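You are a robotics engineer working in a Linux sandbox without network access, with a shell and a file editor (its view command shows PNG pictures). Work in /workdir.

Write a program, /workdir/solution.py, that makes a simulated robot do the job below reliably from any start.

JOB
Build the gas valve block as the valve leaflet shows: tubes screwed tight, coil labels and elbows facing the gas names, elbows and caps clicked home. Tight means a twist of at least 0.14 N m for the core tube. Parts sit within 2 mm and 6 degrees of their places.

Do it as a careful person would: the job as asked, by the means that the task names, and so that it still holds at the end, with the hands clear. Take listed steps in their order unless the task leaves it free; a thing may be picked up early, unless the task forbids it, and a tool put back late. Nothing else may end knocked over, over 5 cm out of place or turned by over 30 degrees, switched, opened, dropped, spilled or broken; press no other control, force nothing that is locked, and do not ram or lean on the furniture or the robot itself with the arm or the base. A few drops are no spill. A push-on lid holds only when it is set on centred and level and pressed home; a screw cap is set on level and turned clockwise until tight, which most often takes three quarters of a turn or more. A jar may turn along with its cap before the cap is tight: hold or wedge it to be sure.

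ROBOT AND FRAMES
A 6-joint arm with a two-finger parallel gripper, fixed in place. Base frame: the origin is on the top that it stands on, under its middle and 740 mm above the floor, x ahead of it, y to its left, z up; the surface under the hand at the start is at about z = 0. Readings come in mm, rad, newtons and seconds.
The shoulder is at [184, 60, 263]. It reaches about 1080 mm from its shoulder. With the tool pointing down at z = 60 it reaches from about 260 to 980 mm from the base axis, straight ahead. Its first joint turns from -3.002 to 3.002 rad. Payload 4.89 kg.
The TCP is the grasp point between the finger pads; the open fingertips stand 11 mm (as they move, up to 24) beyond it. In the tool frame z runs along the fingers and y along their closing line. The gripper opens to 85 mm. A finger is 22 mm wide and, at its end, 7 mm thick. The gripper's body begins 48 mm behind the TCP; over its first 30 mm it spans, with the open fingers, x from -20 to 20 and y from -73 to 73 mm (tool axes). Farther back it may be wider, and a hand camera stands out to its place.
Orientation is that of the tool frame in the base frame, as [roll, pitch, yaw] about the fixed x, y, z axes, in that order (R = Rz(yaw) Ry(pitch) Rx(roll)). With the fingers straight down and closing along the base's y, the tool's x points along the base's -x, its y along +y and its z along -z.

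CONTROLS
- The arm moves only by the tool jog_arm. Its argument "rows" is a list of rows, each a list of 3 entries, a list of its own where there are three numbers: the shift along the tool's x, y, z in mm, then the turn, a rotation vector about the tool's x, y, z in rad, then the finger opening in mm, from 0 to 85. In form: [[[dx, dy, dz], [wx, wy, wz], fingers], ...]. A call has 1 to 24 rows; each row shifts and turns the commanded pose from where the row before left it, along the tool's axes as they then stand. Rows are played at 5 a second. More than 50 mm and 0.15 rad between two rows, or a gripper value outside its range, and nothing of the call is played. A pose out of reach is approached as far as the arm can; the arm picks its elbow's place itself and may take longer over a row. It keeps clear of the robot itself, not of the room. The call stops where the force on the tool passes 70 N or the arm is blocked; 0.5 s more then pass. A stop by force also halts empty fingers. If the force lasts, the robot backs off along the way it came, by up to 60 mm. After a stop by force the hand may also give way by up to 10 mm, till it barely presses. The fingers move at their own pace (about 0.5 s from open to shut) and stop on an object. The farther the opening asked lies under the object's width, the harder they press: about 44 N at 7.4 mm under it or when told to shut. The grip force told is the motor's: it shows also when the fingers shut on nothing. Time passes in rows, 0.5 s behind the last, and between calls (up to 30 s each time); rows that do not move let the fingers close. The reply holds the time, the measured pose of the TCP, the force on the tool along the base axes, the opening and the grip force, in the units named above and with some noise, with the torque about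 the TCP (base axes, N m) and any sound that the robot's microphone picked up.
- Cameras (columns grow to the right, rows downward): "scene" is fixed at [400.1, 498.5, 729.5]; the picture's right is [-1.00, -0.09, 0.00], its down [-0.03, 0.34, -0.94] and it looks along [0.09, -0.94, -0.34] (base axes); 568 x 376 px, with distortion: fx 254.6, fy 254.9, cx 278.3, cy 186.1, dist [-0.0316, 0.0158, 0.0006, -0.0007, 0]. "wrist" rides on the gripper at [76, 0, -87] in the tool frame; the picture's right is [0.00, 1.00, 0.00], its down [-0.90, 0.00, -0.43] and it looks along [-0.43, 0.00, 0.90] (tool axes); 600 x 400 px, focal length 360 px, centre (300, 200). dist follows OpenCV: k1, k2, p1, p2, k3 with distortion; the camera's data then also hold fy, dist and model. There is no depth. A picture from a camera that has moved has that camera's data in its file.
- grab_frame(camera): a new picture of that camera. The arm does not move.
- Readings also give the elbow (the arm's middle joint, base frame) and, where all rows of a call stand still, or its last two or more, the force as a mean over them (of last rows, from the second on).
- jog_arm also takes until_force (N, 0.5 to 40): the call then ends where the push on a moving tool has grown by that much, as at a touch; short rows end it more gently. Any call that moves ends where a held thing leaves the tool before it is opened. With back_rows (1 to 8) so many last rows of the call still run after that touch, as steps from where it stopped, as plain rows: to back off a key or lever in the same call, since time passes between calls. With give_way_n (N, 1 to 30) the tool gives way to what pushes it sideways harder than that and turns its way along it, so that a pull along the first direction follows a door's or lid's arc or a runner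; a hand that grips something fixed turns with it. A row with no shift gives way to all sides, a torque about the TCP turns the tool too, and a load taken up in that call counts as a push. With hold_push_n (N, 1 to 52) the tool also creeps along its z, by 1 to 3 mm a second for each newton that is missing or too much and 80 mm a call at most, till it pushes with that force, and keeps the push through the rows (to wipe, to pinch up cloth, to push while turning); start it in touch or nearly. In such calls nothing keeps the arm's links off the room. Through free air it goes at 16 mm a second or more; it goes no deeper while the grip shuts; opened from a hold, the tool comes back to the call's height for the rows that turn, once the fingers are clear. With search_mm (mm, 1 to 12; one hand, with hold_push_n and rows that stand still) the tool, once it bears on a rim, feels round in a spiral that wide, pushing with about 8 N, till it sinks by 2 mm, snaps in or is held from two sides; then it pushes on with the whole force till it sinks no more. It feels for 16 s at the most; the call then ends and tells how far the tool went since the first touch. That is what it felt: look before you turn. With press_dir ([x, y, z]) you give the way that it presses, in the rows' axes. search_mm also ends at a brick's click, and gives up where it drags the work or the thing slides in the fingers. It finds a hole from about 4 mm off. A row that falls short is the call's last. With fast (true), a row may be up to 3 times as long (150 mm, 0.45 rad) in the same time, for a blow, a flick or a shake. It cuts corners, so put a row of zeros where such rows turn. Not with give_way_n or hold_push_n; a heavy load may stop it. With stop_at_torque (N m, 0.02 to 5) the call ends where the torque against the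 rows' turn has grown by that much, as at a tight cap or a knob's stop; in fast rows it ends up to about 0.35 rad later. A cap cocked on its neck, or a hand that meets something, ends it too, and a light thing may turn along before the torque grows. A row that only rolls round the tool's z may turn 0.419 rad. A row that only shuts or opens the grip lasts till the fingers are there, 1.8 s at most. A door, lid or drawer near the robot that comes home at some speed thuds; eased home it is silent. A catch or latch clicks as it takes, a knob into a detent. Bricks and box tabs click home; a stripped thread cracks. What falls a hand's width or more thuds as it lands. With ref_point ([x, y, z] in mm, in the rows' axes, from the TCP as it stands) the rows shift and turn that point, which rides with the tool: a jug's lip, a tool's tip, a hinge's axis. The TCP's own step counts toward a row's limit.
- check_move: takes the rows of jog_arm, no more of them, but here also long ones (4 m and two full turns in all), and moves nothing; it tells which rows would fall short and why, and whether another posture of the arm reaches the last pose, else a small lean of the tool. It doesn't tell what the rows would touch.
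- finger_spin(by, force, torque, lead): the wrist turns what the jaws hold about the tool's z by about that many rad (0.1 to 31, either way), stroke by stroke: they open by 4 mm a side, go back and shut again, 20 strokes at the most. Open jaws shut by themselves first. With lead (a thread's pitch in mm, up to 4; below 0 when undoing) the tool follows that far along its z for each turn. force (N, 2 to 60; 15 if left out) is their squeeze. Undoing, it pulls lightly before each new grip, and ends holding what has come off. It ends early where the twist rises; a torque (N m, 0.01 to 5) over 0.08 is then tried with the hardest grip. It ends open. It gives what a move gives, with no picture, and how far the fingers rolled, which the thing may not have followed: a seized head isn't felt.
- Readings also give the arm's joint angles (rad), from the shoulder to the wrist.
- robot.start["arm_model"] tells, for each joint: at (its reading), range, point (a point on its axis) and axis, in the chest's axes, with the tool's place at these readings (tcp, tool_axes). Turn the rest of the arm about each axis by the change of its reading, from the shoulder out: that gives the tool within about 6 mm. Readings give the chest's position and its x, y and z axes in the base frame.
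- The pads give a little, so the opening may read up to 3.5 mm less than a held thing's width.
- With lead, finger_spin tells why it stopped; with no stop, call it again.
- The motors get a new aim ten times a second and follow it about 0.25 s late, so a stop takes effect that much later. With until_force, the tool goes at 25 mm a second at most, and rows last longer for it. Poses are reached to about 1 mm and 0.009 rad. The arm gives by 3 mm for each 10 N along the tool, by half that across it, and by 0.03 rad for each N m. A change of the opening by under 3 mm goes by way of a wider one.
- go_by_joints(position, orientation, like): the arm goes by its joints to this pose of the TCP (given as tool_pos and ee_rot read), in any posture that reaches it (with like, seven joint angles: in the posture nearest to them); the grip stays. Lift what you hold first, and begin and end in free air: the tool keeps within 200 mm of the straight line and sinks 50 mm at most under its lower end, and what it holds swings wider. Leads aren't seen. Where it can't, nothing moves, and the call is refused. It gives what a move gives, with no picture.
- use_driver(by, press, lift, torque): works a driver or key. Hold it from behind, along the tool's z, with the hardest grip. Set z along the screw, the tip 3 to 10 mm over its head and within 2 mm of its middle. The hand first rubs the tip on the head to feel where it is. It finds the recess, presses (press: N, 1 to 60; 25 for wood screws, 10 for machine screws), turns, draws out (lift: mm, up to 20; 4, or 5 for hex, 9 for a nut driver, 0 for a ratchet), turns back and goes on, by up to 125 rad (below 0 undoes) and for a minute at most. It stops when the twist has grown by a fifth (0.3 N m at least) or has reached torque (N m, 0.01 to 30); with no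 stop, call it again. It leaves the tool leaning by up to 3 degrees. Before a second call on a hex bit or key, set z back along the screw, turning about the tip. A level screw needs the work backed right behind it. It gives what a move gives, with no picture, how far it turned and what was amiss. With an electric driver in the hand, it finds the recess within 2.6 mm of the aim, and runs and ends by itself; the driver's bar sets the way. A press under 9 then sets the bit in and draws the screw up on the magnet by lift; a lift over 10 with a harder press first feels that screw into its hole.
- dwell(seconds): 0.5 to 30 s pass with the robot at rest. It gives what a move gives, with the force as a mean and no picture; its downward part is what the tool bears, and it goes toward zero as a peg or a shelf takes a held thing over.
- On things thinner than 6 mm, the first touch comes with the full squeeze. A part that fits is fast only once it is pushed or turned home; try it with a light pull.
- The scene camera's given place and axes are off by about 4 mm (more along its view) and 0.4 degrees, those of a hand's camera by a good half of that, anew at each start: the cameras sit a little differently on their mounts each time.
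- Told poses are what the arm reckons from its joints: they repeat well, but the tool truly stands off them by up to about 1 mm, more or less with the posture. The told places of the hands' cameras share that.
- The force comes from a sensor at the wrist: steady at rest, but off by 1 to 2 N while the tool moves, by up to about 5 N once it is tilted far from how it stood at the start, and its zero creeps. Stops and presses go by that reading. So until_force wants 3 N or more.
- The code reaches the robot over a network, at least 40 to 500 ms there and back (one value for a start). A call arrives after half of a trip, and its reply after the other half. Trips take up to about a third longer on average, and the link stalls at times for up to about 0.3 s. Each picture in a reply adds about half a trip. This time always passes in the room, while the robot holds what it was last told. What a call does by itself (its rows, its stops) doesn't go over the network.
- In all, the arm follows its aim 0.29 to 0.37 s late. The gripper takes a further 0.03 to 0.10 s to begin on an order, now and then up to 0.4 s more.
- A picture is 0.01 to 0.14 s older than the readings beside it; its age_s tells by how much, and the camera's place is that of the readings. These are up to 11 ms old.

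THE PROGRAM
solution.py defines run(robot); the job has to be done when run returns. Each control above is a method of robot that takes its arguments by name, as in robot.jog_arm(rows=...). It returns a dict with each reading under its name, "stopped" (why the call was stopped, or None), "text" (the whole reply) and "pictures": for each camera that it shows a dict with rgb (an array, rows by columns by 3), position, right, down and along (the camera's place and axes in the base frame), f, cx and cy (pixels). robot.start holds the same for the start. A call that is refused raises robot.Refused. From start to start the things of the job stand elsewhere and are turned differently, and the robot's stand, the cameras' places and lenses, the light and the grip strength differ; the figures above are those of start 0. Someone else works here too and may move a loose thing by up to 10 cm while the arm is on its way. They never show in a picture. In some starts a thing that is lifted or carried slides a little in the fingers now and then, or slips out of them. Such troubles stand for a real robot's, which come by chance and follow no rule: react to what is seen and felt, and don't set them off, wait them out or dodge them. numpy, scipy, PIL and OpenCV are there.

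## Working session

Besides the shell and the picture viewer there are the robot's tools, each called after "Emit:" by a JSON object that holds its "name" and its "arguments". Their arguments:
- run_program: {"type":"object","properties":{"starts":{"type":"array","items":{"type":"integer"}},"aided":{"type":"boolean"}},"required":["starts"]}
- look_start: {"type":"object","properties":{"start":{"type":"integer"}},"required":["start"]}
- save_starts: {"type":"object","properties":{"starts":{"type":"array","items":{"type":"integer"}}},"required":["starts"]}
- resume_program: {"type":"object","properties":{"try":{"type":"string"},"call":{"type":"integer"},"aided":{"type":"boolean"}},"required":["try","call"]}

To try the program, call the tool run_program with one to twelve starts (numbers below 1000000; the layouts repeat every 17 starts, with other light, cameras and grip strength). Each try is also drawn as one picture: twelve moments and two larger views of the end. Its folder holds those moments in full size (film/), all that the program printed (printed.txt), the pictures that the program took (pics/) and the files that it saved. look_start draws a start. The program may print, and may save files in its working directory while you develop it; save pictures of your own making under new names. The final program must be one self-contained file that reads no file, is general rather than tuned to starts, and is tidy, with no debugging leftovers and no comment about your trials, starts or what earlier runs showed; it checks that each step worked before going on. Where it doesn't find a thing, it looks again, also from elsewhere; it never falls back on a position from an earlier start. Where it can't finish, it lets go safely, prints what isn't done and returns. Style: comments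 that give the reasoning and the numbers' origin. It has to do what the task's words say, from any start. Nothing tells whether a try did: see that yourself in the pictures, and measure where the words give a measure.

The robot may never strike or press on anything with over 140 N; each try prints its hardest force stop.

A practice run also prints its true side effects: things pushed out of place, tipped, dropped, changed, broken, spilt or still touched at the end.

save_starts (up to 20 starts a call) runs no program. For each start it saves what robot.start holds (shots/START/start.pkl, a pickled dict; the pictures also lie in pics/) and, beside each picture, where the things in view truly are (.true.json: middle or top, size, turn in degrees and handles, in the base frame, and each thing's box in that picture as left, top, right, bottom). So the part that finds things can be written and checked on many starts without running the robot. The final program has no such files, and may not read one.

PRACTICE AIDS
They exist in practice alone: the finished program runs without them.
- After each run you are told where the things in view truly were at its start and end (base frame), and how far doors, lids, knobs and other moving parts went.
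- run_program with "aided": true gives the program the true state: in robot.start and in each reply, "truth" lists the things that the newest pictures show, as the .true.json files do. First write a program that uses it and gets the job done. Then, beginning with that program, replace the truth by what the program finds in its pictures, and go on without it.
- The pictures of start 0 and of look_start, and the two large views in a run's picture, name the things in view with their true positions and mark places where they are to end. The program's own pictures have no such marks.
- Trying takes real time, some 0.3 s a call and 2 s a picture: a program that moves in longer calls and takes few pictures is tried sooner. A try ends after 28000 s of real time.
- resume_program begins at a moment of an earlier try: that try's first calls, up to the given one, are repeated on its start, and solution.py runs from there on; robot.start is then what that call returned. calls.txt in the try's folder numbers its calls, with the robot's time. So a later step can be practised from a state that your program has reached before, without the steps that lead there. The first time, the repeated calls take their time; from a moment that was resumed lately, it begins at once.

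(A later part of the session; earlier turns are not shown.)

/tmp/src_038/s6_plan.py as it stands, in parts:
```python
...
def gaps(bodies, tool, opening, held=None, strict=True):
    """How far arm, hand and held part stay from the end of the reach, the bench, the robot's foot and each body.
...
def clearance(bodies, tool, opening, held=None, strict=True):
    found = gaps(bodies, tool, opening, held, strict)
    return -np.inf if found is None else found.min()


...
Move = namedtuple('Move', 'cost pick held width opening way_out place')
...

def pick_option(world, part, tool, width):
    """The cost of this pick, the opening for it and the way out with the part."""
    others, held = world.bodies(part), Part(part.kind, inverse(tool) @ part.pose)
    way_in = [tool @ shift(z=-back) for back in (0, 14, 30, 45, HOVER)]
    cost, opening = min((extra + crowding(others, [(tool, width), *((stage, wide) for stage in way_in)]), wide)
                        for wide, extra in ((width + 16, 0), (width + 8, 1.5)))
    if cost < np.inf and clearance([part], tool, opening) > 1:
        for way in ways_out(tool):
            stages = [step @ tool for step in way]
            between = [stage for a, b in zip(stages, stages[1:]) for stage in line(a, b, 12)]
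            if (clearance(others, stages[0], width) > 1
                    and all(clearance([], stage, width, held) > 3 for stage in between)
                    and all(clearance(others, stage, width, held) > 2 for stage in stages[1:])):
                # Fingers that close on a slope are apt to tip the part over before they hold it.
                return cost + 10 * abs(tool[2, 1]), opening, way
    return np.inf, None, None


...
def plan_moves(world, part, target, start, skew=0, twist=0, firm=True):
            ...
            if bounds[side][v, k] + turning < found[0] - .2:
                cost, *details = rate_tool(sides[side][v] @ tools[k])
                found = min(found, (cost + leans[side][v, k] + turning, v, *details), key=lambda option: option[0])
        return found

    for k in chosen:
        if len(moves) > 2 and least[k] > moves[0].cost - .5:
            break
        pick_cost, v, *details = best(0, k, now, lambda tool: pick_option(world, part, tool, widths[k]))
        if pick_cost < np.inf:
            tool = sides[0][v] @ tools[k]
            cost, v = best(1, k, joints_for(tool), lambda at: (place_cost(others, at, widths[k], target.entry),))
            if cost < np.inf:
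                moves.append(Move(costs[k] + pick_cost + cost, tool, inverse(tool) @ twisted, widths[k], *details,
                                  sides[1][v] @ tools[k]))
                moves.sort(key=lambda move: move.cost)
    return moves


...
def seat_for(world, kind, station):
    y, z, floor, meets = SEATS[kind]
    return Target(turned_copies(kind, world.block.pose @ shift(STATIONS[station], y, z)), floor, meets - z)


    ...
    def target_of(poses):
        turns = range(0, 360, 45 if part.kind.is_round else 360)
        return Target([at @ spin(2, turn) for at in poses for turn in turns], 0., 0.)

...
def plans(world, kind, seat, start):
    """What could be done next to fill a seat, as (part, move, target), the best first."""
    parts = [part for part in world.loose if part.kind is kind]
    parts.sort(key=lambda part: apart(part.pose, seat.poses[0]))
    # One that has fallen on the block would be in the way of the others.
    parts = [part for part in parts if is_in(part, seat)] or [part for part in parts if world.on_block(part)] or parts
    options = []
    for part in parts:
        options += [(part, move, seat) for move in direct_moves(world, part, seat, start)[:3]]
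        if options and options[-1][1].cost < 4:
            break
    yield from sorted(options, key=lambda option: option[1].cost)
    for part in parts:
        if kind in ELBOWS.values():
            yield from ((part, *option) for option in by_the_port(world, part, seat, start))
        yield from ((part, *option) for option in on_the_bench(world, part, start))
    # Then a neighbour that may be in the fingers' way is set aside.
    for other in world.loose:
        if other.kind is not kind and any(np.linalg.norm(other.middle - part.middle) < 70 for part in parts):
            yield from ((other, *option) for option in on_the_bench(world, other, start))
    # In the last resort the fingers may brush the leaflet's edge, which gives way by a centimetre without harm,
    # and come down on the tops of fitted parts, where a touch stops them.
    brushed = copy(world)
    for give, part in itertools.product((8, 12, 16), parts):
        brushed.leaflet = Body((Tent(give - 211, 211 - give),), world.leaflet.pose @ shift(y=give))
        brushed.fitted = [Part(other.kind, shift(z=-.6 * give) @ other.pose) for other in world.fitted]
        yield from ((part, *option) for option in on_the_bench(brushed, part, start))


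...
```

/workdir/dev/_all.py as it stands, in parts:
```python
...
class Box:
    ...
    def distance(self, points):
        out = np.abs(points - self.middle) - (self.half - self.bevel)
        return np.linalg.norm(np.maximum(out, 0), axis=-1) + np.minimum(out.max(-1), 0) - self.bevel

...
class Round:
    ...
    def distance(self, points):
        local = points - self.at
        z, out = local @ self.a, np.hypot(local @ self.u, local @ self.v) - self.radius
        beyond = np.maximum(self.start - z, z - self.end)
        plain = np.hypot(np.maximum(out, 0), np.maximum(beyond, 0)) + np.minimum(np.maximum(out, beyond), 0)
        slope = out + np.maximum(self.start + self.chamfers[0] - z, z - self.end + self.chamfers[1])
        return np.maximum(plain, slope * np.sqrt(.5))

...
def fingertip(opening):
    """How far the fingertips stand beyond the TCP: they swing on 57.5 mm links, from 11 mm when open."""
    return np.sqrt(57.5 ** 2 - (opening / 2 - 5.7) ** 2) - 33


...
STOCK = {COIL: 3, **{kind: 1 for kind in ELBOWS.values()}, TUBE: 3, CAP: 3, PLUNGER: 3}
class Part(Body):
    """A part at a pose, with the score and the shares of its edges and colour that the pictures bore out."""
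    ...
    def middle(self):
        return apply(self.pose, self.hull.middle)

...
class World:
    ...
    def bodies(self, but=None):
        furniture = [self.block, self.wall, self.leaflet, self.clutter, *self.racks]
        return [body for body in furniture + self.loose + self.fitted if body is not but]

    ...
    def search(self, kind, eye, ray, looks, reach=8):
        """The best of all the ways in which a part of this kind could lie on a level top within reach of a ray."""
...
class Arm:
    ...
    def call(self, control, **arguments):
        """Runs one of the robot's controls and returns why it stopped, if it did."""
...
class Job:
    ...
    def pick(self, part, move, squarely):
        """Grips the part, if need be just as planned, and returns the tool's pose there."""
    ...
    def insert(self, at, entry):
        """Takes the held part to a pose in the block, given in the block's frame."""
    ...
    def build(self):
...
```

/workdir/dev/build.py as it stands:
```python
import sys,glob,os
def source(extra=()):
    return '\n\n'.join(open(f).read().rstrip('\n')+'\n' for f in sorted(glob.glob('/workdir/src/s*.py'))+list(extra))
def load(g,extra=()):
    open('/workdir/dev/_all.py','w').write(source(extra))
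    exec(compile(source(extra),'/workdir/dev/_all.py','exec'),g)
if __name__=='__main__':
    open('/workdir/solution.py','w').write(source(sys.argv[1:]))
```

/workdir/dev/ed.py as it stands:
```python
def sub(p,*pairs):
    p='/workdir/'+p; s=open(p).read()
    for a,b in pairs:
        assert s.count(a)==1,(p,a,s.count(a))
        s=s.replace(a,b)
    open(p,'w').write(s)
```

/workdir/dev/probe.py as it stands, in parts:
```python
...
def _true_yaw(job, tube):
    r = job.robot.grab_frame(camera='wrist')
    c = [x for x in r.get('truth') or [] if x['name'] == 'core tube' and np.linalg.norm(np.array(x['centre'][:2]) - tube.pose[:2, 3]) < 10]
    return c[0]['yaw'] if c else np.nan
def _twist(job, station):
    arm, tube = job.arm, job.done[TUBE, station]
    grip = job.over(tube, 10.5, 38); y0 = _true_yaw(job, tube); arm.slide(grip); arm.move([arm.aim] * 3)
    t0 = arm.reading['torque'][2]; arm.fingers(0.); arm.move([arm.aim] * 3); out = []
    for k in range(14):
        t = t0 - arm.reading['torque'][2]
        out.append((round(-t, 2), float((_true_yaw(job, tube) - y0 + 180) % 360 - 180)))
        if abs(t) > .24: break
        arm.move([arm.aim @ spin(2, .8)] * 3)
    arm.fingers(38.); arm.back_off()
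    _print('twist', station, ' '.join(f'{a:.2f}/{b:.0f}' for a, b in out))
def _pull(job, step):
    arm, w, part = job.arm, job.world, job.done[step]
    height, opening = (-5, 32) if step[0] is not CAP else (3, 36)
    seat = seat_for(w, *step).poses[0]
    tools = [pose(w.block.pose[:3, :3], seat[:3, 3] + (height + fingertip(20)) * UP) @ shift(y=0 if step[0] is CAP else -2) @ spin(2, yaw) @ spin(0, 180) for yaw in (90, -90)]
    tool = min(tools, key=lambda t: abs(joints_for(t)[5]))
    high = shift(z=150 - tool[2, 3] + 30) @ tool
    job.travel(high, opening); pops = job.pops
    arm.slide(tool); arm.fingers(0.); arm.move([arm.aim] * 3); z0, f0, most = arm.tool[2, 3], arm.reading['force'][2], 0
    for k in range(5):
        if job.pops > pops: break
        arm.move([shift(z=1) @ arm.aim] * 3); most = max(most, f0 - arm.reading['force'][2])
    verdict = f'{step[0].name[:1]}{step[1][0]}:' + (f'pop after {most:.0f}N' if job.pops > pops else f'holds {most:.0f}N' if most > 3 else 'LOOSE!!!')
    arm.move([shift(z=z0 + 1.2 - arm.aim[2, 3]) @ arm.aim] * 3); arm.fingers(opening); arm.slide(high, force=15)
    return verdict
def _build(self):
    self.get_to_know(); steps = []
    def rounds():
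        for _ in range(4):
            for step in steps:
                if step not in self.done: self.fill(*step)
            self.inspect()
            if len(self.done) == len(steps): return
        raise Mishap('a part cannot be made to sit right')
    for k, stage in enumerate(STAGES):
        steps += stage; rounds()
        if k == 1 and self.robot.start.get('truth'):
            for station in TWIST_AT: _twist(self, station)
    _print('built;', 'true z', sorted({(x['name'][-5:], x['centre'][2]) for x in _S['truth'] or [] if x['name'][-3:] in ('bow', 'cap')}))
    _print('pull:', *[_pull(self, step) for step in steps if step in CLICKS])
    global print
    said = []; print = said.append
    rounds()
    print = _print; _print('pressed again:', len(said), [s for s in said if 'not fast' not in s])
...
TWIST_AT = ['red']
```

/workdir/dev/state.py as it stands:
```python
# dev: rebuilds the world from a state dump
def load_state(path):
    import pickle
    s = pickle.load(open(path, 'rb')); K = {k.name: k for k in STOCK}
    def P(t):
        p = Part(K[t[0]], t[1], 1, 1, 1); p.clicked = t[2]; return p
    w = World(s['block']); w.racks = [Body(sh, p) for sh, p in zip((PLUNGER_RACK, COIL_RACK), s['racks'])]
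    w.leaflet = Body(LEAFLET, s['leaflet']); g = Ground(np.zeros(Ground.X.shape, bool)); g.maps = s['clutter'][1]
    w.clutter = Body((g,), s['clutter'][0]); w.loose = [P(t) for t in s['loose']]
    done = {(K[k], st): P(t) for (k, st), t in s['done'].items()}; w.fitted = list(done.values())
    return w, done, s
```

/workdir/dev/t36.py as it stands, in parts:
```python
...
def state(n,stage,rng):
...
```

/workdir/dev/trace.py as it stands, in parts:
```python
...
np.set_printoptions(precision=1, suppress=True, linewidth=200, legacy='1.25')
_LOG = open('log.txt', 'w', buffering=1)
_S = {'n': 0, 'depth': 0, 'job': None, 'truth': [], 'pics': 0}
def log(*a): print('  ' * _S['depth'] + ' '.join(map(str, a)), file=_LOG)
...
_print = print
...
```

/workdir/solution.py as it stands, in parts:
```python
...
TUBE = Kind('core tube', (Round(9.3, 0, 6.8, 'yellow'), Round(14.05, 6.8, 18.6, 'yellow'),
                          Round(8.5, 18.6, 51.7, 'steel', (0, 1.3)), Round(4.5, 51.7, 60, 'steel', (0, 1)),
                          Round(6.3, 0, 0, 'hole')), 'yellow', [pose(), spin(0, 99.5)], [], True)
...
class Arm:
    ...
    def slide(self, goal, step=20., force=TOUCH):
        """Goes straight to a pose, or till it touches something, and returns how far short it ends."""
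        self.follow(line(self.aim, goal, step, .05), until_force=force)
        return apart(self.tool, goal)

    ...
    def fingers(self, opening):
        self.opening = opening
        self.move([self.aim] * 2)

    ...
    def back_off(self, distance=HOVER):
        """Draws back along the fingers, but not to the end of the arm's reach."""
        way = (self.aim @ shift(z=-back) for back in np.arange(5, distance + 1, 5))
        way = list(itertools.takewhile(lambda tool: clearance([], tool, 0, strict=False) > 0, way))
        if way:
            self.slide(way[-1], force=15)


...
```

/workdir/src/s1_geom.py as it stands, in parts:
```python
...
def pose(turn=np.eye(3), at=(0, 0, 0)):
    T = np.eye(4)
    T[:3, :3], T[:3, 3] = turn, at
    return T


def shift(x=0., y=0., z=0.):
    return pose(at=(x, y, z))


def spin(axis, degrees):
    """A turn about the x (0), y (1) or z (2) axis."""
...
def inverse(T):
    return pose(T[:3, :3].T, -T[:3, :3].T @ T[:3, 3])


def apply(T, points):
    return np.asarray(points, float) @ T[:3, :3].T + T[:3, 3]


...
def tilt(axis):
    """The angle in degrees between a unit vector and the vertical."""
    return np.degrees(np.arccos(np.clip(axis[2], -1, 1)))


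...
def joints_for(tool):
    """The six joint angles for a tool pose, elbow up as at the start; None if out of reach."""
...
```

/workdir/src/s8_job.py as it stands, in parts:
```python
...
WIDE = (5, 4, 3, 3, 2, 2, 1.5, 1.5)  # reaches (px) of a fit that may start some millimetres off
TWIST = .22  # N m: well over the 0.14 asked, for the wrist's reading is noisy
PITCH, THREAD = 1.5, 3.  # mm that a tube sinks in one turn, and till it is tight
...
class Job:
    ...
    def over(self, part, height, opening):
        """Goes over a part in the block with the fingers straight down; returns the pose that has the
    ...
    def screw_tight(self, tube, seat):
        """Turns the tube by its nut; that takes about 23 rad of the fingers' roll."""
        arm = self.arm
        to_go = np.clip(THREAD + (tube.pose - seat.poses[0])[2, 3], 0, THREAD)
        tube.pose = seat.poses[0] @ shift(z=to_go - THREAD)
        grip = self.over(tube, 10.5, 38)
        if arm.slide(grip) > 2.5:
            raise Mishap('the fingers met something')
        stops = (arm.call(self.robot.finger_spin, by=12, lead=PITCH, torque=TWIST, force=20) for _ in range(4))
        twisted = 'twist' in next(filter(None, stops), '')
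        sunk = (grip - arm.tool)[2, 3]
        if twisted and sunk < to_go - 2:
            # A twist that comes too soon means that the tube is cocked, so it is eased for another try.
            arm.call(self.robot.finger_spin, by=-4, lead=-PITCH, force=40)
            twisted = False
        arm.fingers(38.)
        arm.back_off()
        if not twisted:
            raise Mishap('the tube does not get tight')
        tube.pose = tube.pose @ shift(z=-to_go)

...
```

```bash
cd /workdir; cat > /tmp/t51.py <<'EOF'
import sys, glob, pickle, time; sys.path.insert(0, '/workdir/dev')
import build; build.load(globals(), ['/workdir/dev/state.py'])
np.set_printoptions(precision=1, suppress=True)
def world147():
    w, done, s = load_state('/workdir/runs/042_start147/st/0366_elbow_green.pkl')
    p = pickle.load(open(sorted(glob.glob('/workdir/runs/042_start147/fr/*.pkl'))[-1], 'rb')); K = {k.name: k for k in STOCK}
    w.loose = [Part(K[n], at, 1, 1, 1) for n, at, f in p['parts'] if not f]; w.fitted = [Part(K[n], at, 1, 1, 1) for n, at, f in p['parts'] if f]
    return w, p['tool']
if __name__ == '__main__':
    w, tool = world147()
    e = [q for q in w.loose if q.kind.name == 'blue elbow']; print(len(e))
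    e = e[0]; print(e.middle, np.hypot(*e.middle[:2]), 'hose', -e.pose[:3, 1], 'stem', -e.pose[:3, 2], 'radial', e.middle[:2] / np.hypot(*e.middle[:2]))
    seat = seat_for(w, e.kind, 'blue'); at = e.pose.copy(); r = np.r_[e.middle[:2] / np.hypot(*e.middle[:2]), 0]
    for d in (0, 5, 10, 20):
        e.pose = shift(*-d * r) @ at; t = time.time(); pl = next(plans(w, e.kind, seat, tool), None)
        print(d, pl and (round(pl[1].cost, 1), pl[1].width, round(tilt(-pl[1].pick[:3, 2]))), round(time.time() - t, 1))
EOF
OMP_NUM_THREADS=1 python /tmp/t51.py; grep -n "^def on_the_bench" -A28 src/s6_plan.py; sed -n 276,305p src/s6_plan.py; grep -n "^def clearance" -A22 src/s6_plan.py
```

```text
1
[419.8 962.5   8. ] 1050.018318808043 hose [-0.9 -0.3 -0. ] stem [-0.3  0.9 -0. ] radial [0.4 0.9]
0 None 14.0
5 None 8.4
10 (np.float64(25.7), np.float64(31.0), 46) 7.1
20 (np.float64(15.9), np.float64(31.0), 45) 3.0
410:def on_the_bench(world, part, start):
411-    """Moves that set a part down in the open, as near to upright as one grip can turn it. Nothing has
412-    to fit there, so in the last resort the pads may meet the part askew or hold only its edge."""
413-    spot, targets = free_spot(world, part), []
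414-
415-    def target_of(poses):
416-        turns = range(0, 360, 45 if part.kind.is_round else 360)
417-        return Target([at @ spin(2, turn) for at in poses for turn in turns], 0., 0.)
418-
419-    # A cap is so low that a pad's corner sticks out under it after a quarter turn, so it may be let go 9 mm up.
420-    heights = (0, 9) if part.kind is CAP else (0,)
421-    for rest, up in itertools.product(sorted(part.kind.rests, key=lambda rest: -rest[2, 2]), heights):
422-        poses = [shift(*spot + up * UP) @ spin(2, yaw) @ rest for yaw in range(0, 360, 30)]
423-        poses = [at for at in poses if handy(world, part, at)]
424-        if poses and tilt(rest[:3, 2]) < tilt(part.pose[:3, 2]) + 30:
425-            targets.append(target_of(poses))
426-            moves = plan_moves(world, part, targets[-1], start)
427-            if moves and len(targets) > 1:
428-                # If it has to be laid on its side, then best so that one more move can stand it up.
429-                onward = [at for at in poses if moves_from(world, part, at, targets[0], start)]
430-                moves = onward and plan_moves(world, part, target_of(onward), start) or moves
431-            yield from ((move, targets[-1]) for move in moves[:2])
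432-    askew = [(move.cost + abs(skew + twist) / 10 + 2 * rank, move, target) for rank, target in enumerate(targets)
433-             for skew, twist in ((-20, 0), (-10, 0), (10, 0), (20, 0), *((0, twist) for twist in range(-40, 41, 10)))
434-             for move in plan_moves(world, part, target, start, skew, twist, firm=False)[:1]]
435-    yield from ((move, target) for _, move, target in sorted(askew, key=lambda entry: entry[0]))
436-
437-
438-def upright_hand(world, part, height, opening):
def plan_moves(world, part, target, start, skew=0, twist=0, firm=True):
    """Ways to take a part to the target in one grip, the best first; twist turns the grips about the vertical."""
    tools, widths, costs, groups, corners = grips_on(part.kind, skew, firm)
    twisted = shift(*part.middle) @ spin(2, twist) @ shift(*-part.middle) @ part.pose
    sides = [turned_copies(part.kind, twisted), target.poses]
    floors = [max(min(world.floors(part.middle)), apply(part.pose, part.kind.skin)[:, 2].min()), target.floor]
    # The lean and the room under the fingertips, for every turn of every grip, give a quick lower bound of its cost.
    ups = [np.array(poses)[:, 2] for poses in sides]
    leans = [np.degrees(np.arccos(np.clip(-up[:, :3] @ tools[:, :3, 2].T, -1, 1))) for up in ups]
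    rooms = [np.where(lean < 70, (corners @ up.T).min(1).T - floor, 0) for up, lean, floor in zip(ups, leans, floors)]
    v, k = np.nonzero((rooms[0] > 1.3) & (rooms[1] > 1.3).any(0))
    tips = (corners[k] @ np.array(sides[0])[v].transpose(0, 2, 1))[..., :3]
    for body in world.around(part.middle, part, 35):
        rooms[0][v, k] = np.minimum(rooms[0][v, k], body.distance(tips).min(1))
    leans = [(lean / 32) ** 2 for lean in leans]
    bounds = [np.where(room > 1.3, lean + 4 / room.clip(1, FAR) - 4 / FAR, np.inf) for lean, room in zip(leans, rooms)]
    least = costs + bounds[0].min(0) + bounds[1].min(0)
    # Of grips that differ only by a shift, the best and two that reach less deep are enough.
    chosen, depths = [], {}
    for k in np.argsort(least)[:np.isfinite(least).sum()]:
        depth, before = tools[k, :3, 3] @ tools[k, :3, 2], depths.setdefault(groups[k], [])
        if len(before) < 3 and all(depth < other - 1.4 for other in before):
            before.append(depth)
            chosen.append(k)
    moves, now, others = [], joints_for(start), world.bodies(part)

    def best(side, k, near, rate_tool):
        """The cheapest turn of a grip at the pick or at the target, with a small cost for turning the wrist."""
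        options = [(v, joints_for(sides[side][v] @ tools[k])) for v in np.nonzero(np.isfinite(bounds[side][:, k]))[0]]
        options = [(0 if near is None else .2 * abs(q[5] - near[5]), v) for v, q in options if q is not None]
53:def clearance(bodies, tool, opening, held=None, strict=True):
54-    found = gaps(bodies, tool, opening, held, strict)
55-    return -np.inf if found is None else found.min()
56-
57-
58-def crowding(bodies, stages):
59-    """A cost that grows as the stages (tool, opening, held) come close to anything; infinite under 1 mm."""
60-    least = FAR
61-    for stage in stages:
62-        found = gaps(bodies, *stage)
63-        if found is None or found.min() < 1:
64-            return np.inf
65-        least = np.minimum(least, found)
66-    return (4 / least - 4 / FAR).sum()
67-
68-
69-def line(start, goal, step=45., turn=.14):
70-    """Poses along the straight way, close enough together for the rows of jog_arm."""
71-    whole = turn_between(start, goal)
72-    count = int(np.ceil(max(1, apart(start, goal) / step, np.linalg.norm(whole) / turn)))
73-    return [pose(start[:3, :3] @ Rotation.from_rotvec(whole * share).as_matrix(),
74-                 start[:3, 3] + (goal - start)[:3, 3] * share) for share in np.arange(1, count + 1) / count]
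75-
```

```bash
cd /workdir; sed -n 25,52p src/s6_plan.py; cat > /tmp/t52.py <<'EOF'
exec(open('/tmp/t51.py').read().split("if __name__")[0])
w, tool = world147(); e = [q for q in w.loose if q.kind.name == 'blue elbow'][0]
az = np.degrees(np.arctan2(e.middle[1], e.middle[0]))
for z, op in ((11, 48), (26, 0)):
  for lean in (30, 45, 50, 55, 60, 65, 70):
    out = []
    for test in (lambda t: joints_for(t) is not None, lambda t: clearance([], t, op) > 1, lambda t: clearance(w.bodies(e), t, op) > 1):
        best = 0
        for flip in (0, 180):
          for side in (0, -15, 15):
            for r in range(1000, 1130, 4):
                t = spin(2, az) @ shift(r, 0, z) @ spin(2, side) @ spin(1, -lean) @ spin(0, 180) @ spin(2, flip) @ shift(z=-fingertip(op))
                if test(t): best = max(best, r)
        out.append(best)
    print(z, lean, out)
EOF
OMP_NUM_THREADS=1 python /tmp/t52.py
```

```text
    None if the arm cannot take the pose, or, if strict, only without a margin."""
    q = joints_for(tool)
    if q is None or strict and not within(q, PLAN_RANGES):
        return None
    links = arm_at(q)[1]
    arm = np.vstack([a + np.outer(np.arange(8) / 7, b - a) for a, b, _ in links])
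    radii = np.repeat([radius for _, _, radius in links], 8)
    hand, margins = hand_balls(int(np.ceil(opening)))
    hand = apply(tool, hand)
    if own_gap(links, arm, radii, hand[::5]) < (0 if strict else -12):
        return None
    load = apply(tool @ held.pose, surface_of(held.shape)) if held else np.zeros((0, 3))
    points, radii = np.vstack([hand, load, arm]), np.r_[margins, np.zeros(len(load)), radii]
    bottoms = points[:, 2] - radii
    low = bottoms < 105 + FAR
    low_points, low_radii = points[low], radii[low]
    found = [min(FAR, (UPPER_ARM + FOREARM) * (1 - np.cos(q[2] / 2))), min(FAR, bottoms.min()),
             STAND.gap(points[:-len(arm)], radii[:-len(arm)], FAR)]
    for body in bodies:
        if body.hull.high[2] > 105:
            found.append(body.gap(points, radii, FAR))
        else:
            near = low.any() and body.hull.distance(body.local(tool[:3, 3])) < 300
            found.append(body.gap(low_points, low_radii, FAR) if near else FAR)
    return np.array(found)


11 30 [1068, 1056, 0]
11 45 [1096, 1084, 0]
11 50 [1104, 1092, 0]
11 55 [1104, 1092, 0]
11 60 [1104, 0, 0]
11 65 [1100, 0, 0]
11 70 [1092, 0, 0]
26 30 [1068, 1060, 0]
26 45 [1100, 1092, 0]
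26 50 [1108, 1096, 0]
26 55 [1112, 1096, 0]
26 60 [1112, 0, 0]
26 65 [1108, 0, 0]
26 70 [1100, 0, 0]
```

```bash
cd /workdir; cat > /tmp/t53.py <<'EOF'
exec(open('/tmp/t51.py').read().split("if __name__")[0])
w, tool = world147(); e = [q for q in w.loose if q.kind.name == 'blue elbow'][0]
az = np.degrees(np.arctan2(e.middle[1], e.middle[0])); bodies = w.bodies(e)
names = ['reach', 'table', 'stand'] + [b.kind.name if isinstance(b, Part) else 'leaflet' if b is w.leaflet else 'clutter' if b is w.clutter else 'block' if b is w.block else 'rack' for b in bodies]
print('hose az rel', np.degrees(np.arctan2(-e.pose[1, 1], -e.pose[0, 1])) - az)
for lean in (25, 30, 37, 45, 52):
    row = []
    for side in (-60, -45, -30, -15, 0, 15, 30, 45):
        best = (-999, '-')
        for flip in (0, 180):
            t = shift(*e.middle[:2], 11) @ spin(2, az + side) @ spin(1, -lean) @ spin(0, 180) @ spin(2, flip) @ shift(z=-fingertip(40))
            g = gaps(bodies, t, 40)
            if g is not None: best = max(best, (round(g.min()), names[g.argmin()][:4]))
        row.append(f'{best[0]}{best[1]}' if best[0] > -999 else '-')
    print(lean, row)
EOF
OMP_NUM_THREADS=1 python /tmp/t53.py; grep -n "^def grips_on" -A42 src/s6_plan.py | cut -d- -f2- | cut -c1-130
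```

```text
hose az rel -228.08175596862995
25 ['-', '-', '-', '-', '-', '-', '-', '-']
30 ['-', '-', '-', '-28leaf', '-50leaf', '-72leaf', '-', '-']
37 ['-', '-', '-5leaf', '-29leaf', '-56leaf', '-83leaf', '-109leaf', '-']
45 ['-', '-', '-6leaf', '-38core', '-65leaf', '-98leaf', '-128leaf', '-127leaf']
52 ['-', '-', '-20bloc', '-53core', '-76leaf', '-113leaf', '-139leaf', '-135leaf']
196:def grips_on(kind, skew, firm):
    """All grips on a part with the pads so many degrees askew, as arrays: the tool's pose in the part's frame,
    the width, a cost, a number shared by grips that differ only by a shift, and the fingertips' corners."""
    rows, pinches = [], itertools.product(holds_on(kind), range(0, 360, 15))
    slope = abs(np.sin(np.radians(skew)))
    for group, ((frame, width, bearing, extra), angle) in enumerate(pinches):
        # The turns of a round part about its axis are tried later, and they include the mirrored side grips.
        axial = kind.is_round and abs(frame[2, 1]) > .5
        if axial and angle:
            continue
        axes = frame @ spin(1, angle)
        bearing, skin = bearing @ spin(1, angle)[:3, :3], apply(inverse(axes), surface_of(kind.shape, 2.))
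        wider, middle = skin[np.abs(skin[:, 1]) > width / 2 + .4], skin.mean(0)
        # With a skew one finger reaches deeper than the other; the depth here is that of the shorter reach.
        lead = slope * width / 2
        for x in np.arange(-40, 41, 2.):
            inside, blocking = bearing[np.abs(bearing[:, 0] - x) < 10], wider[np.abs(wider[:, 0] - x) < PAD_HALF + 2]
            for depth in np.arange(inside[:, 2].min() + 3, inside[:, 2].max() + 6, 1.5) if len(inside) else ():
                pinched = inside[(inside[:, 2] < depth - .5) & (inside[:, 2] > depth - 34)]
                # Only friction keeps the part from turning between the pads, so the spread of the points counts.
                spread = np.sqrt(pinched.var(0).sum()) if len(pinched) else 0
                if spread < (2 if firm else 1) or (blocking[:, 2] < depth + 2 * lead + 2).any():
                    continue
                centre, overlap = pinched.mean(0), depth - pinched[:, 2].min()
                off_centre = .15 * abs(centre[0] - x) + .03 * np.linalg.norm(centre - middle)
                cost = extra + 10 / spread + (5 / overlap) ** 2 + off_centre
                for flip in (0, 1) if axial or not kind.is_round else (0,):
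                    tips = axes @ shift(x, 0, depth + lead) @ spin(0, skew) @ spin(2, 180 * flip)
                    rows.append((tips @ shift(z=-fingertip(width)), width, cost, 2 * group + flip))
    tools, widths, costs, groups = map(np.array, zip(*rows))
    corners = np.stack([np.c_[np.full(len(rows), x), side * (widths / 2 + out), fingertip(widths), np.ones(len(rows))]
                        for x in (-PAD_HALF, PAD_HALF) for side in (-1, 1) for out in (0, 12)], 1)
    return tools, widths, costs, groups, corners @ tools.transpose(0, 2, 1)


# Where a part is to go: the poses that would do, the level under the fingers, and how far above its place it
# first meets what it goes into.
Target = namedtuple('Target', 'poses floor entry')
# A way to take a part there: the tool at the pick, the part's pose in the tool's frame and its width, the opening
# before, the shifts of the way out, and the tool at the target.
Move = namedtuple('Move', 'cost pick held width opening way_out place')
HOVER = 60.  # mm back from a pick, where the part is in the middle of the picture
LET_GO = 8.  # mm that the fingers open to release
```

```bash
cd /workdir; sed -n 305,324p src/s6_plan.py; grep -n "def screw_tight" -A22 src/s8_job.py | cut -d- -f2- | sed -n 8,23p; cat > /tmp/e3.py <<'EOF'
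import sys; sys.path.insert(0, '/workdir/dev')
from ed import sub
sub('src/s6_plan.py',
 ('''def pick_option(world, part, tool, width):
    """The cost of this pick, the opening for it and the way out with the part."""
    others, held = world.bodies(part), Part(part.kind, inverse(tool) @ part.pose)
''', '''def pick_option(world, part, tool, width, aside):
    """The cost of this pick, the opening for it and the way out with the part."""
    others, held = world.bodies(part), Part(part.kind, shift(y=aside) @ inverse(tool) @ part.pose)
    span = min(width + 2 * abs(aside), 85 - 16)
'''),
 ("((width + 16, 0), (width + 8, 1.5))", "((span + 16, 0), (span + 8, 1.5))"),
 ('''def plan_moves(world, part, target, start, skew=0, twist=0, firm=True):
    """Ways to take a part to the target in one grip, the best first; twist turns the grips about the vertical."""
''', '''def plan_moves(world, part, target, start, skew=0, twist=0, firm=True, aside=0):
    """Ways to take a part to the target in one grip, the best first.

    Twist turns the picks about the vertical and aside shifts them along the closing line, for the pads to make up."""
'''),
 ('''        pick_cost, v, *details = best(0, k, now, lambda tool: pick_option(world, part, tool, widths[k]))
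''', '''        pick_cost, v, *details = best(
            0, k, now, lambda tool: pick_option(world, part, tool @ shift(y=aside), widths[k], aside))
'''),
 ('''                moves.append(Move(costs[k] + pick_cost + cost, tool, inverse(tool) @ twisted, widths[k], *details,
                                  sides[1][v] @ tools[k]))
''', '''                moves.append(Move(costs[k] + pick_cost + cost, tool @ shift(y=aside), inverse(tool) @ twisted,
                                  widths[k], *details, sides[1][v] @ tools[k]))
'''),
 ("def on_the_bench(world, part, start):", "def on_the_bench(world, part, start, aside=0):"),
 ("            moves = plan_moves(world, part, targets[-1], start)\n", "            moves = plan_moves(world, part, targets[-1], start, aside=aside)\n"),
 ("plan_moves(world, part, target_of(onward), start) or moves", "plan_moves(world, part, target_of(onward), start, aside=aside) or moves"),
 ("start, skew, twist, firm=False)[:1]]", "start, skew, twist, firm=False, aside=aside)[:1]]"),
 ('''    # and come down on the tops of fitted parts, where a touch stops them.
    brushed = copy(world)
    for give, part in itertools.product((8, 12, 16), parts):
''', '''    # and come down on the tops of fitted parts, where a touch stops them. Or the hand stands aside by as much as
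    # its widest opening allows, and the fingers draw the part in as they shut.
    brushed, resorts = copy(world), ((8, 0), (12, 0), (16, 0), (0, 20), (0, -20), (12, 20), (12, -20))
    for (give, aside), part in itertools.product(resorts, parts):
'''),
 ("on_the_bench(brushed, part, start))", "on_the_bench(brushed, part, start, aside))"))
sub('src/s8_job.py',
 ('''        stops = (arm.call(self.robot.finger_spin, by=12, lead=PITCH, torque=TWIST, force=20) for _ in range(4))
        twisted = 'twist' in next(filter(None, stops), '')
        sunk = (grip - arm.tool)[2, 3]
        if twisted and sunk < to_go - 2:
''', '''        for rolled in range(0, 48, 12):
            stopped = arm.call(self.robot.finger_spin, by=12, lead=PITCH, torque=TWIST, force=20)
            if stopped:
                break
        twisted = 'twist' in str(stopped)
        if twisted and not rolled and (grip - arm.tool)[2, 3] < to_go - 2:
'''))
sub('dev/probe.py', ("said = []; print = said.append", "said = []; print = lambda *a, **k: _print(*a, **k) if k else said.append(a[0])"))
EOF
python /tmp/e3.py; awk 'length>120' src/*.py; sed -i 's/for d in (0, 5, 10, 20)/for d in (-20, -10, 0, 5)/; s/pl\[1\].width,/pl[1].width, pl[1].opening,/' /tmp/t51.py; OMP_NUM_THREADS=1 python /tmp/t51.py
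```

```text
        options = [(0 if near is None else .2 * abs(q[5] - near[5]), v) for v, q in options if q is not None]
        found = (np.inf, None)
        for turning, v in sorted(options):
            if bounds[side][v, k] + turning < found[0] - .2:
                cost, *details = rate_tool(sides[side][v] @ tools[k])
                found = min(found, (cost + leans[side][v, k] + turning, v, *details), key=lambda option: option[0])
        return found

    for k in chosen:
        if len(moves) > 2 and least[k] > moves[0].cost - .5:
            break
        pick_cost, v, *details = best(0, k, now, lambda tool: pick_option(world, part, tool, widths[k]))
        if pick_cost < np.inf:
            tool = sides[0][v] @ tools[k]
            cost, v = best(1, k, joints_for(tool), lambda at: (place_cost(others, at, widths[k], target.entry),))
            if cost < np.inf:
                moves.append(Move(costs[k] + pick_cost + cost, tool, inverse(tool) @ twisted, widths[k], *details,
                                  sides[1][v] @ tools[k]))
                moves.sort(key=lambda move: move.cost)
    return moves
            raise Mishap('the fingers met something')
        stops = (arm.call(self.robot.finger_spin, by=12, lead=PITCH, torque=TWIST, force=20) for _ in range(4))
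        twisted = 'twist' in next(filter(None, stops), '')
        sunk = (grip - arm.tool)[2, 3]
        if twisted and sunk < to_go - 2:
            # A twist that comes too soon means that the tube is cocked, so it is eased for another try.
            arm.call(self.robot.finger_spin, by=-4, lead=-PITCH, force=40)
            twisted = False
        arm.fingers(38.)
        arm.back_off()
        if not twisted:
            raise Mishap('the tube does not get tight')
        tube.pose = tube.pose @ shift(z=-to_go)

    def click_home(self, part, seat):
        """Presses on the part's top with the shut fingertips, twice as hard as a click takes.
1
[419.8 962.5   8. ] 1050.018318808043 hose [-0.9 -0.3 -0. ] stem [-0.3  0.9 -0. ] radial [0.4 0.9]
-20 None 21.0
-10 None 16.8
0 None 17.6
5 (np.float64(17.9), np.float64(31.0), 85, 45) 16.8
```

```bash
cd /workdir; cat > /tmp/t54.py <<'EOF'
import re, glob, collections
tot = collections.Counter(); bad = collections.Counter()
for f in sorted(glob.glob('/workdir/runs/0[234]*/log.txt')):
    L = open(f).read().split('\n'); cur = None
    for i, l in enumerate(L):
        m = re.search(r'> pick <(.*?) \[(.*?)\] t(\d+)> <move c([\d.]+) w(\d+) o(\d+) lean (\d+)', l)
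        if m:
            cur = m; key = (m[1].split()[-1], round(int(m[3]) / 30) * 30, int(m[5])); tot[key] += 1; i0 = i
        if 'MISHAP the part is not between' in l and cur:
            bad[key] += 1; seg = L[i0:i]
            ws = [re.search(r'w([\d.]+)', s.split('F[')[1])[1] for s in seg if ' jog 2 ' in s and 'F[' in s]
            rc = [s for s in seg if 'recheck' in s]; after = [s for s in L[i:i + 60] if 'recheck <' + cur[1] in s]
            print(f.split('/')[-2][:3], f.split('/')[-2][-3:], cur[1][-5:], 't' + cur[3], 'c' + cur[4], 'w' + cur[5], 'o' + cur[6], 'lean', cur[7], 'shut', ws[-2:-1], rc and rc[-1].split('>')[1][7:75], '| then', after and after[0].split('>')[1][:18]); cur = None
print({k: f'{bad[k]}/{v}' for k, v in sorted(tot.items()) if k[0] == 'elbow'})
EOF
python /tmp/t54.py | cut -c1-420
```

```text
020 147 elbow t37 c12.3 w32 o48 lean 38 shut ['17.2'] 0.5 e0.79 c0.83 [err [-0.8 -1.3  0.8] tilt 37/37 yaw -3]  | then  moved 0.1 e0.77 c
020 147 elbow t37 c12.4 w32 o48 lean 38 shut ['16.8'] 0.1 e0.77 c0.83 [err [-0.1 -1.1  0.8] tilt 37/37 yaw -2]  | then  moved 0.3 e0.84 c
020 147 elbow t37 c12.5 w32 o48 lean 38 shut ['16.8'] 0.3 e0.84 c0.80 [err [-0.7 -1.2  0.8] tilt 37/37 yaw 0]  | then  moved 0.4 e0.85 c
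020 147 elbow t37 c12.6 w32 o48 lean 38 shut ['16.8'] 0.4 e0.85 c0.78 [err [-0.8 -1.7  0.8] tilt 37/37 yaw -0]  | then  moved 0.1 e0.76 c
020 147 elbow t37 c12.4 w32 o48 lean 38 shut ['16.8'] 0.1 e0.76 c0.85 [err [-1.1 -1.6  0.8] tilt 37/37 yaw -2]  | then  moved 0.2 e0.79 c
020 147 elbow t37 c12.4 w32 o48 lean 38 shut ['16.8'] 0.2 e0.79 c0.83 [err [-0.3 -1.3  0.8] tilt 37/37 yaw -1]  | then []
023 172 cap t0 c7.4 w22 o38 lean 0 shut ['0.0'] 13.2 e0.70 c0.77 [err [-3.3  1.9  8.3] tilt 180/0]  | then  moved 9.5 e0.86 c
032 182 cap t0 c8.4 w22 o38 lean 0 shut ['0.0'] 0.2 e0.92 c0.88 [err [-1.5 -0.   0.3] tilt 0/0]  | then  moved 1.7 e-0.02 
033 188 coil t0 c3.5 w32 o48 lean 0 shut ['0.0'] 0.8 e0.70 c0.85 [err [-0.9  0.5  0. ] tilt 0/0 yaw -0]  | then  moved 2.6 e-0.00 
033 198 unger t88 c9.7 w40 o56 lean 6 shut ['12.0'] 0.7 e0.33 c0.99 [err [ 2.9 -0.1 -1.3] tilt 88/90]  | then  moved 10.3 e0.07 
033 198 elbow t33 c9.8 w32 o48 lean 29 shut ['16.8'] 0.6 e0.69 c0.84 [err [ 2.1  0.5 -0. ] tilt 33/37 yaw -7]  | then  moved 0.5 e0.64 c
035 205 elbow t90 c14.0 w32 o48 lean 25 shut ['0.0'] 0.9 e0.75 c0.89 [err [ 0.4 -1.1 -0. ] tilt 90/90 yaw -65]  | then  moved 3.2 e0.04 c
042 147 elbow t33 c6.5 w16 o32 lean 33 shut ['0.0'] 1.9 e0.59 c0.77 [err [ 0.  -2.3 -0.3] tilt 33/37 yaw -7]  | then  moved 9.3 e0.09 c
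{('elbow', 0, 16): '0/47', ('elbow', 0, 32): '0/1', ('elbow', 30, 16): '1/38', ('elbow', 30, 32): '7/7', ('elbow', 60, 32): '0/1', ('elbow', 90, 16): '0/12', ('elbow', 90, 31): '0/15', ('elbow', 90, 32): '1/120', ('elbow', 180, 32): '0/2'}
```

```bash
cd /workdir; nproc; cat > /tmp/t55.py <<'EOF'
# a far part is moved by up to 10 cm: is there a plan, and does it need the stand-aside pick?
import sys, glob, time; sys.path.insert(0, '/workdir/dev')
import build; build.load(globals(), ['/workdir/dev/state.py'])
rng = np.random.default_rng(int(sys.argv[1])); files = glob.glob('/workdir/runs/042_*/st/*elbow_green.pkl'); t0 = time.time(); seen = set()
files = [f for f in files if not any(k in f for k in ('start147',))]
while time.time() - t0 < 240:
    f = files[rng.integers(len(files))]; w, done, s = load_state(f)
    es = [q for q in w.loose if 'elbow' in q.kind.name and np.hypot(*q.middle[:2]) > 940]
    if not es: continue
    e = es[rng.integers(len(es))]; a, d = rng.uniform(0, 2 * np.pi), rng.uniform(20, 100)
    e.pose = shift(d * np.cos(a), d * np.sin(a)) @ e.pose
    if min(b.distance(apply(e.pose, e.kind.skin)).min() for b in w.bodies(e)) < 3: continue
    st = e.kind.name.split()[0]; start = shift(z=200) @ pose(at=w.block.pose[:3, 3]) @ spin(0, 180)
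    pl = next(plans(w, e.kind, seat_for(w, e.kind, st), start), None)
    print(f.split('/')[-3][-3:], round(np.hypot(*e.middle[:2])), 'none' if not pl else 'aside' if pl[1].opening > pl[1].width + 17 else 'plain', flush=True)
EOF
for k in $(seq 1 $(nproc)); do OMP_NUM_THREADS=1 python /tmp/t55.py $k > /tmp/t55_$k.txt 2>&1 & done; wait; cat /tmp/t55_*.txt | awk '{print $3}' | sort | uniq -c; cat /tmp/t55_*.txt | grep -v plain | sort -k3,3 -k2,2n | awk '{printf "%s:%s:%s ", $1, $2, substr($3,1,1)}'
```

```text
2
      2 aside
     10 none
     51 plain
205:1054:a 232:1064:a 232:1022:n 232:1024:n 232:1040:n 232:1052:n 232:1060:n 232:1076:n 232:1083:n 205:1103:n 232:1110:n 205:1125:n 
```

```bash
cd /workdir; cp /tmp/src_038/s6_plan.py src/s6_plan.py; cat > /tmp/e4.py <<'EOF'
import sys; sys.path.insert(0, '/workdir/dev')
from ed import sub
sub('src/s8_job.py', ("TWIST = .22  #", "TWIST = .24  #"))
sub('dev/probe.py',
 ("            for station in TWIST_AT: _twist(self, station)\n",
  """            for station in TWIST_AT: _twist(self, station)
            tube, arm = self.done[TUBE, 'blue'], self.arm
            grip = self.over(tube, 10.5, 38); y0 = _true_yaw(self, tube); arm.slide(grip)
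            stop = arm.call(self.robot.finger_spin, by=2, lead=PITCH, torque=.4, force=20); heard = arm.reading.get('heard')
            arm.fingers(38.); arm.back_off(); _print('0.4 Nm:', str(stop)[:30], heard, (_true_yaw(self, tube) - y0 + 180) % 360 - 180)
"""),
 ("f'{step[0].name[:1]}{step[1][0]}:' + (f'pop after {most:.0f}N' if", "('pop' if"),
 ("    _print('twist', station, ' '.join(f'{a:.2f}/{b:.0f}' for a, b in out))\n",
  "    _print('twist: most unmoved', max([a for a, b in out if b > -2]), 'moving', [float(a) for a, b in out if b <= -2][:4])\n"))
EOF
python /tmp/e4.py; grep -c crack runs/042_*/log.txt | tr '\n' ' ' | sed 's/runs.042_start//g; s/.log.txt//g'; cd dev; python build.py trace.py probe.py; cd ..; python - <<'EOF'
g = {}; exec(open('solution.py').read().replace("open('log.txt'", "open('/tmp/log.txt'"), g); print('ok', g['TWIST'])
EOF
diff <(cat /tmp/src_038/s[1-6]*.py) <(cat src/s[1-6]*.py) | cut -c1-130
```

```text
147:0 174:0 205:0 216:0 221:0 232:0 234:0 235:0 ok 0.24
11c11
< Whatever has been moved or has slipped out is searched for and taken up again.
---
> It listens for each click. Whatever has been moved or has slipped out is searched for and taken up again.
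414c414
<         self.clicked, self.misses = False, 0
---
>         self.misses = 0
```

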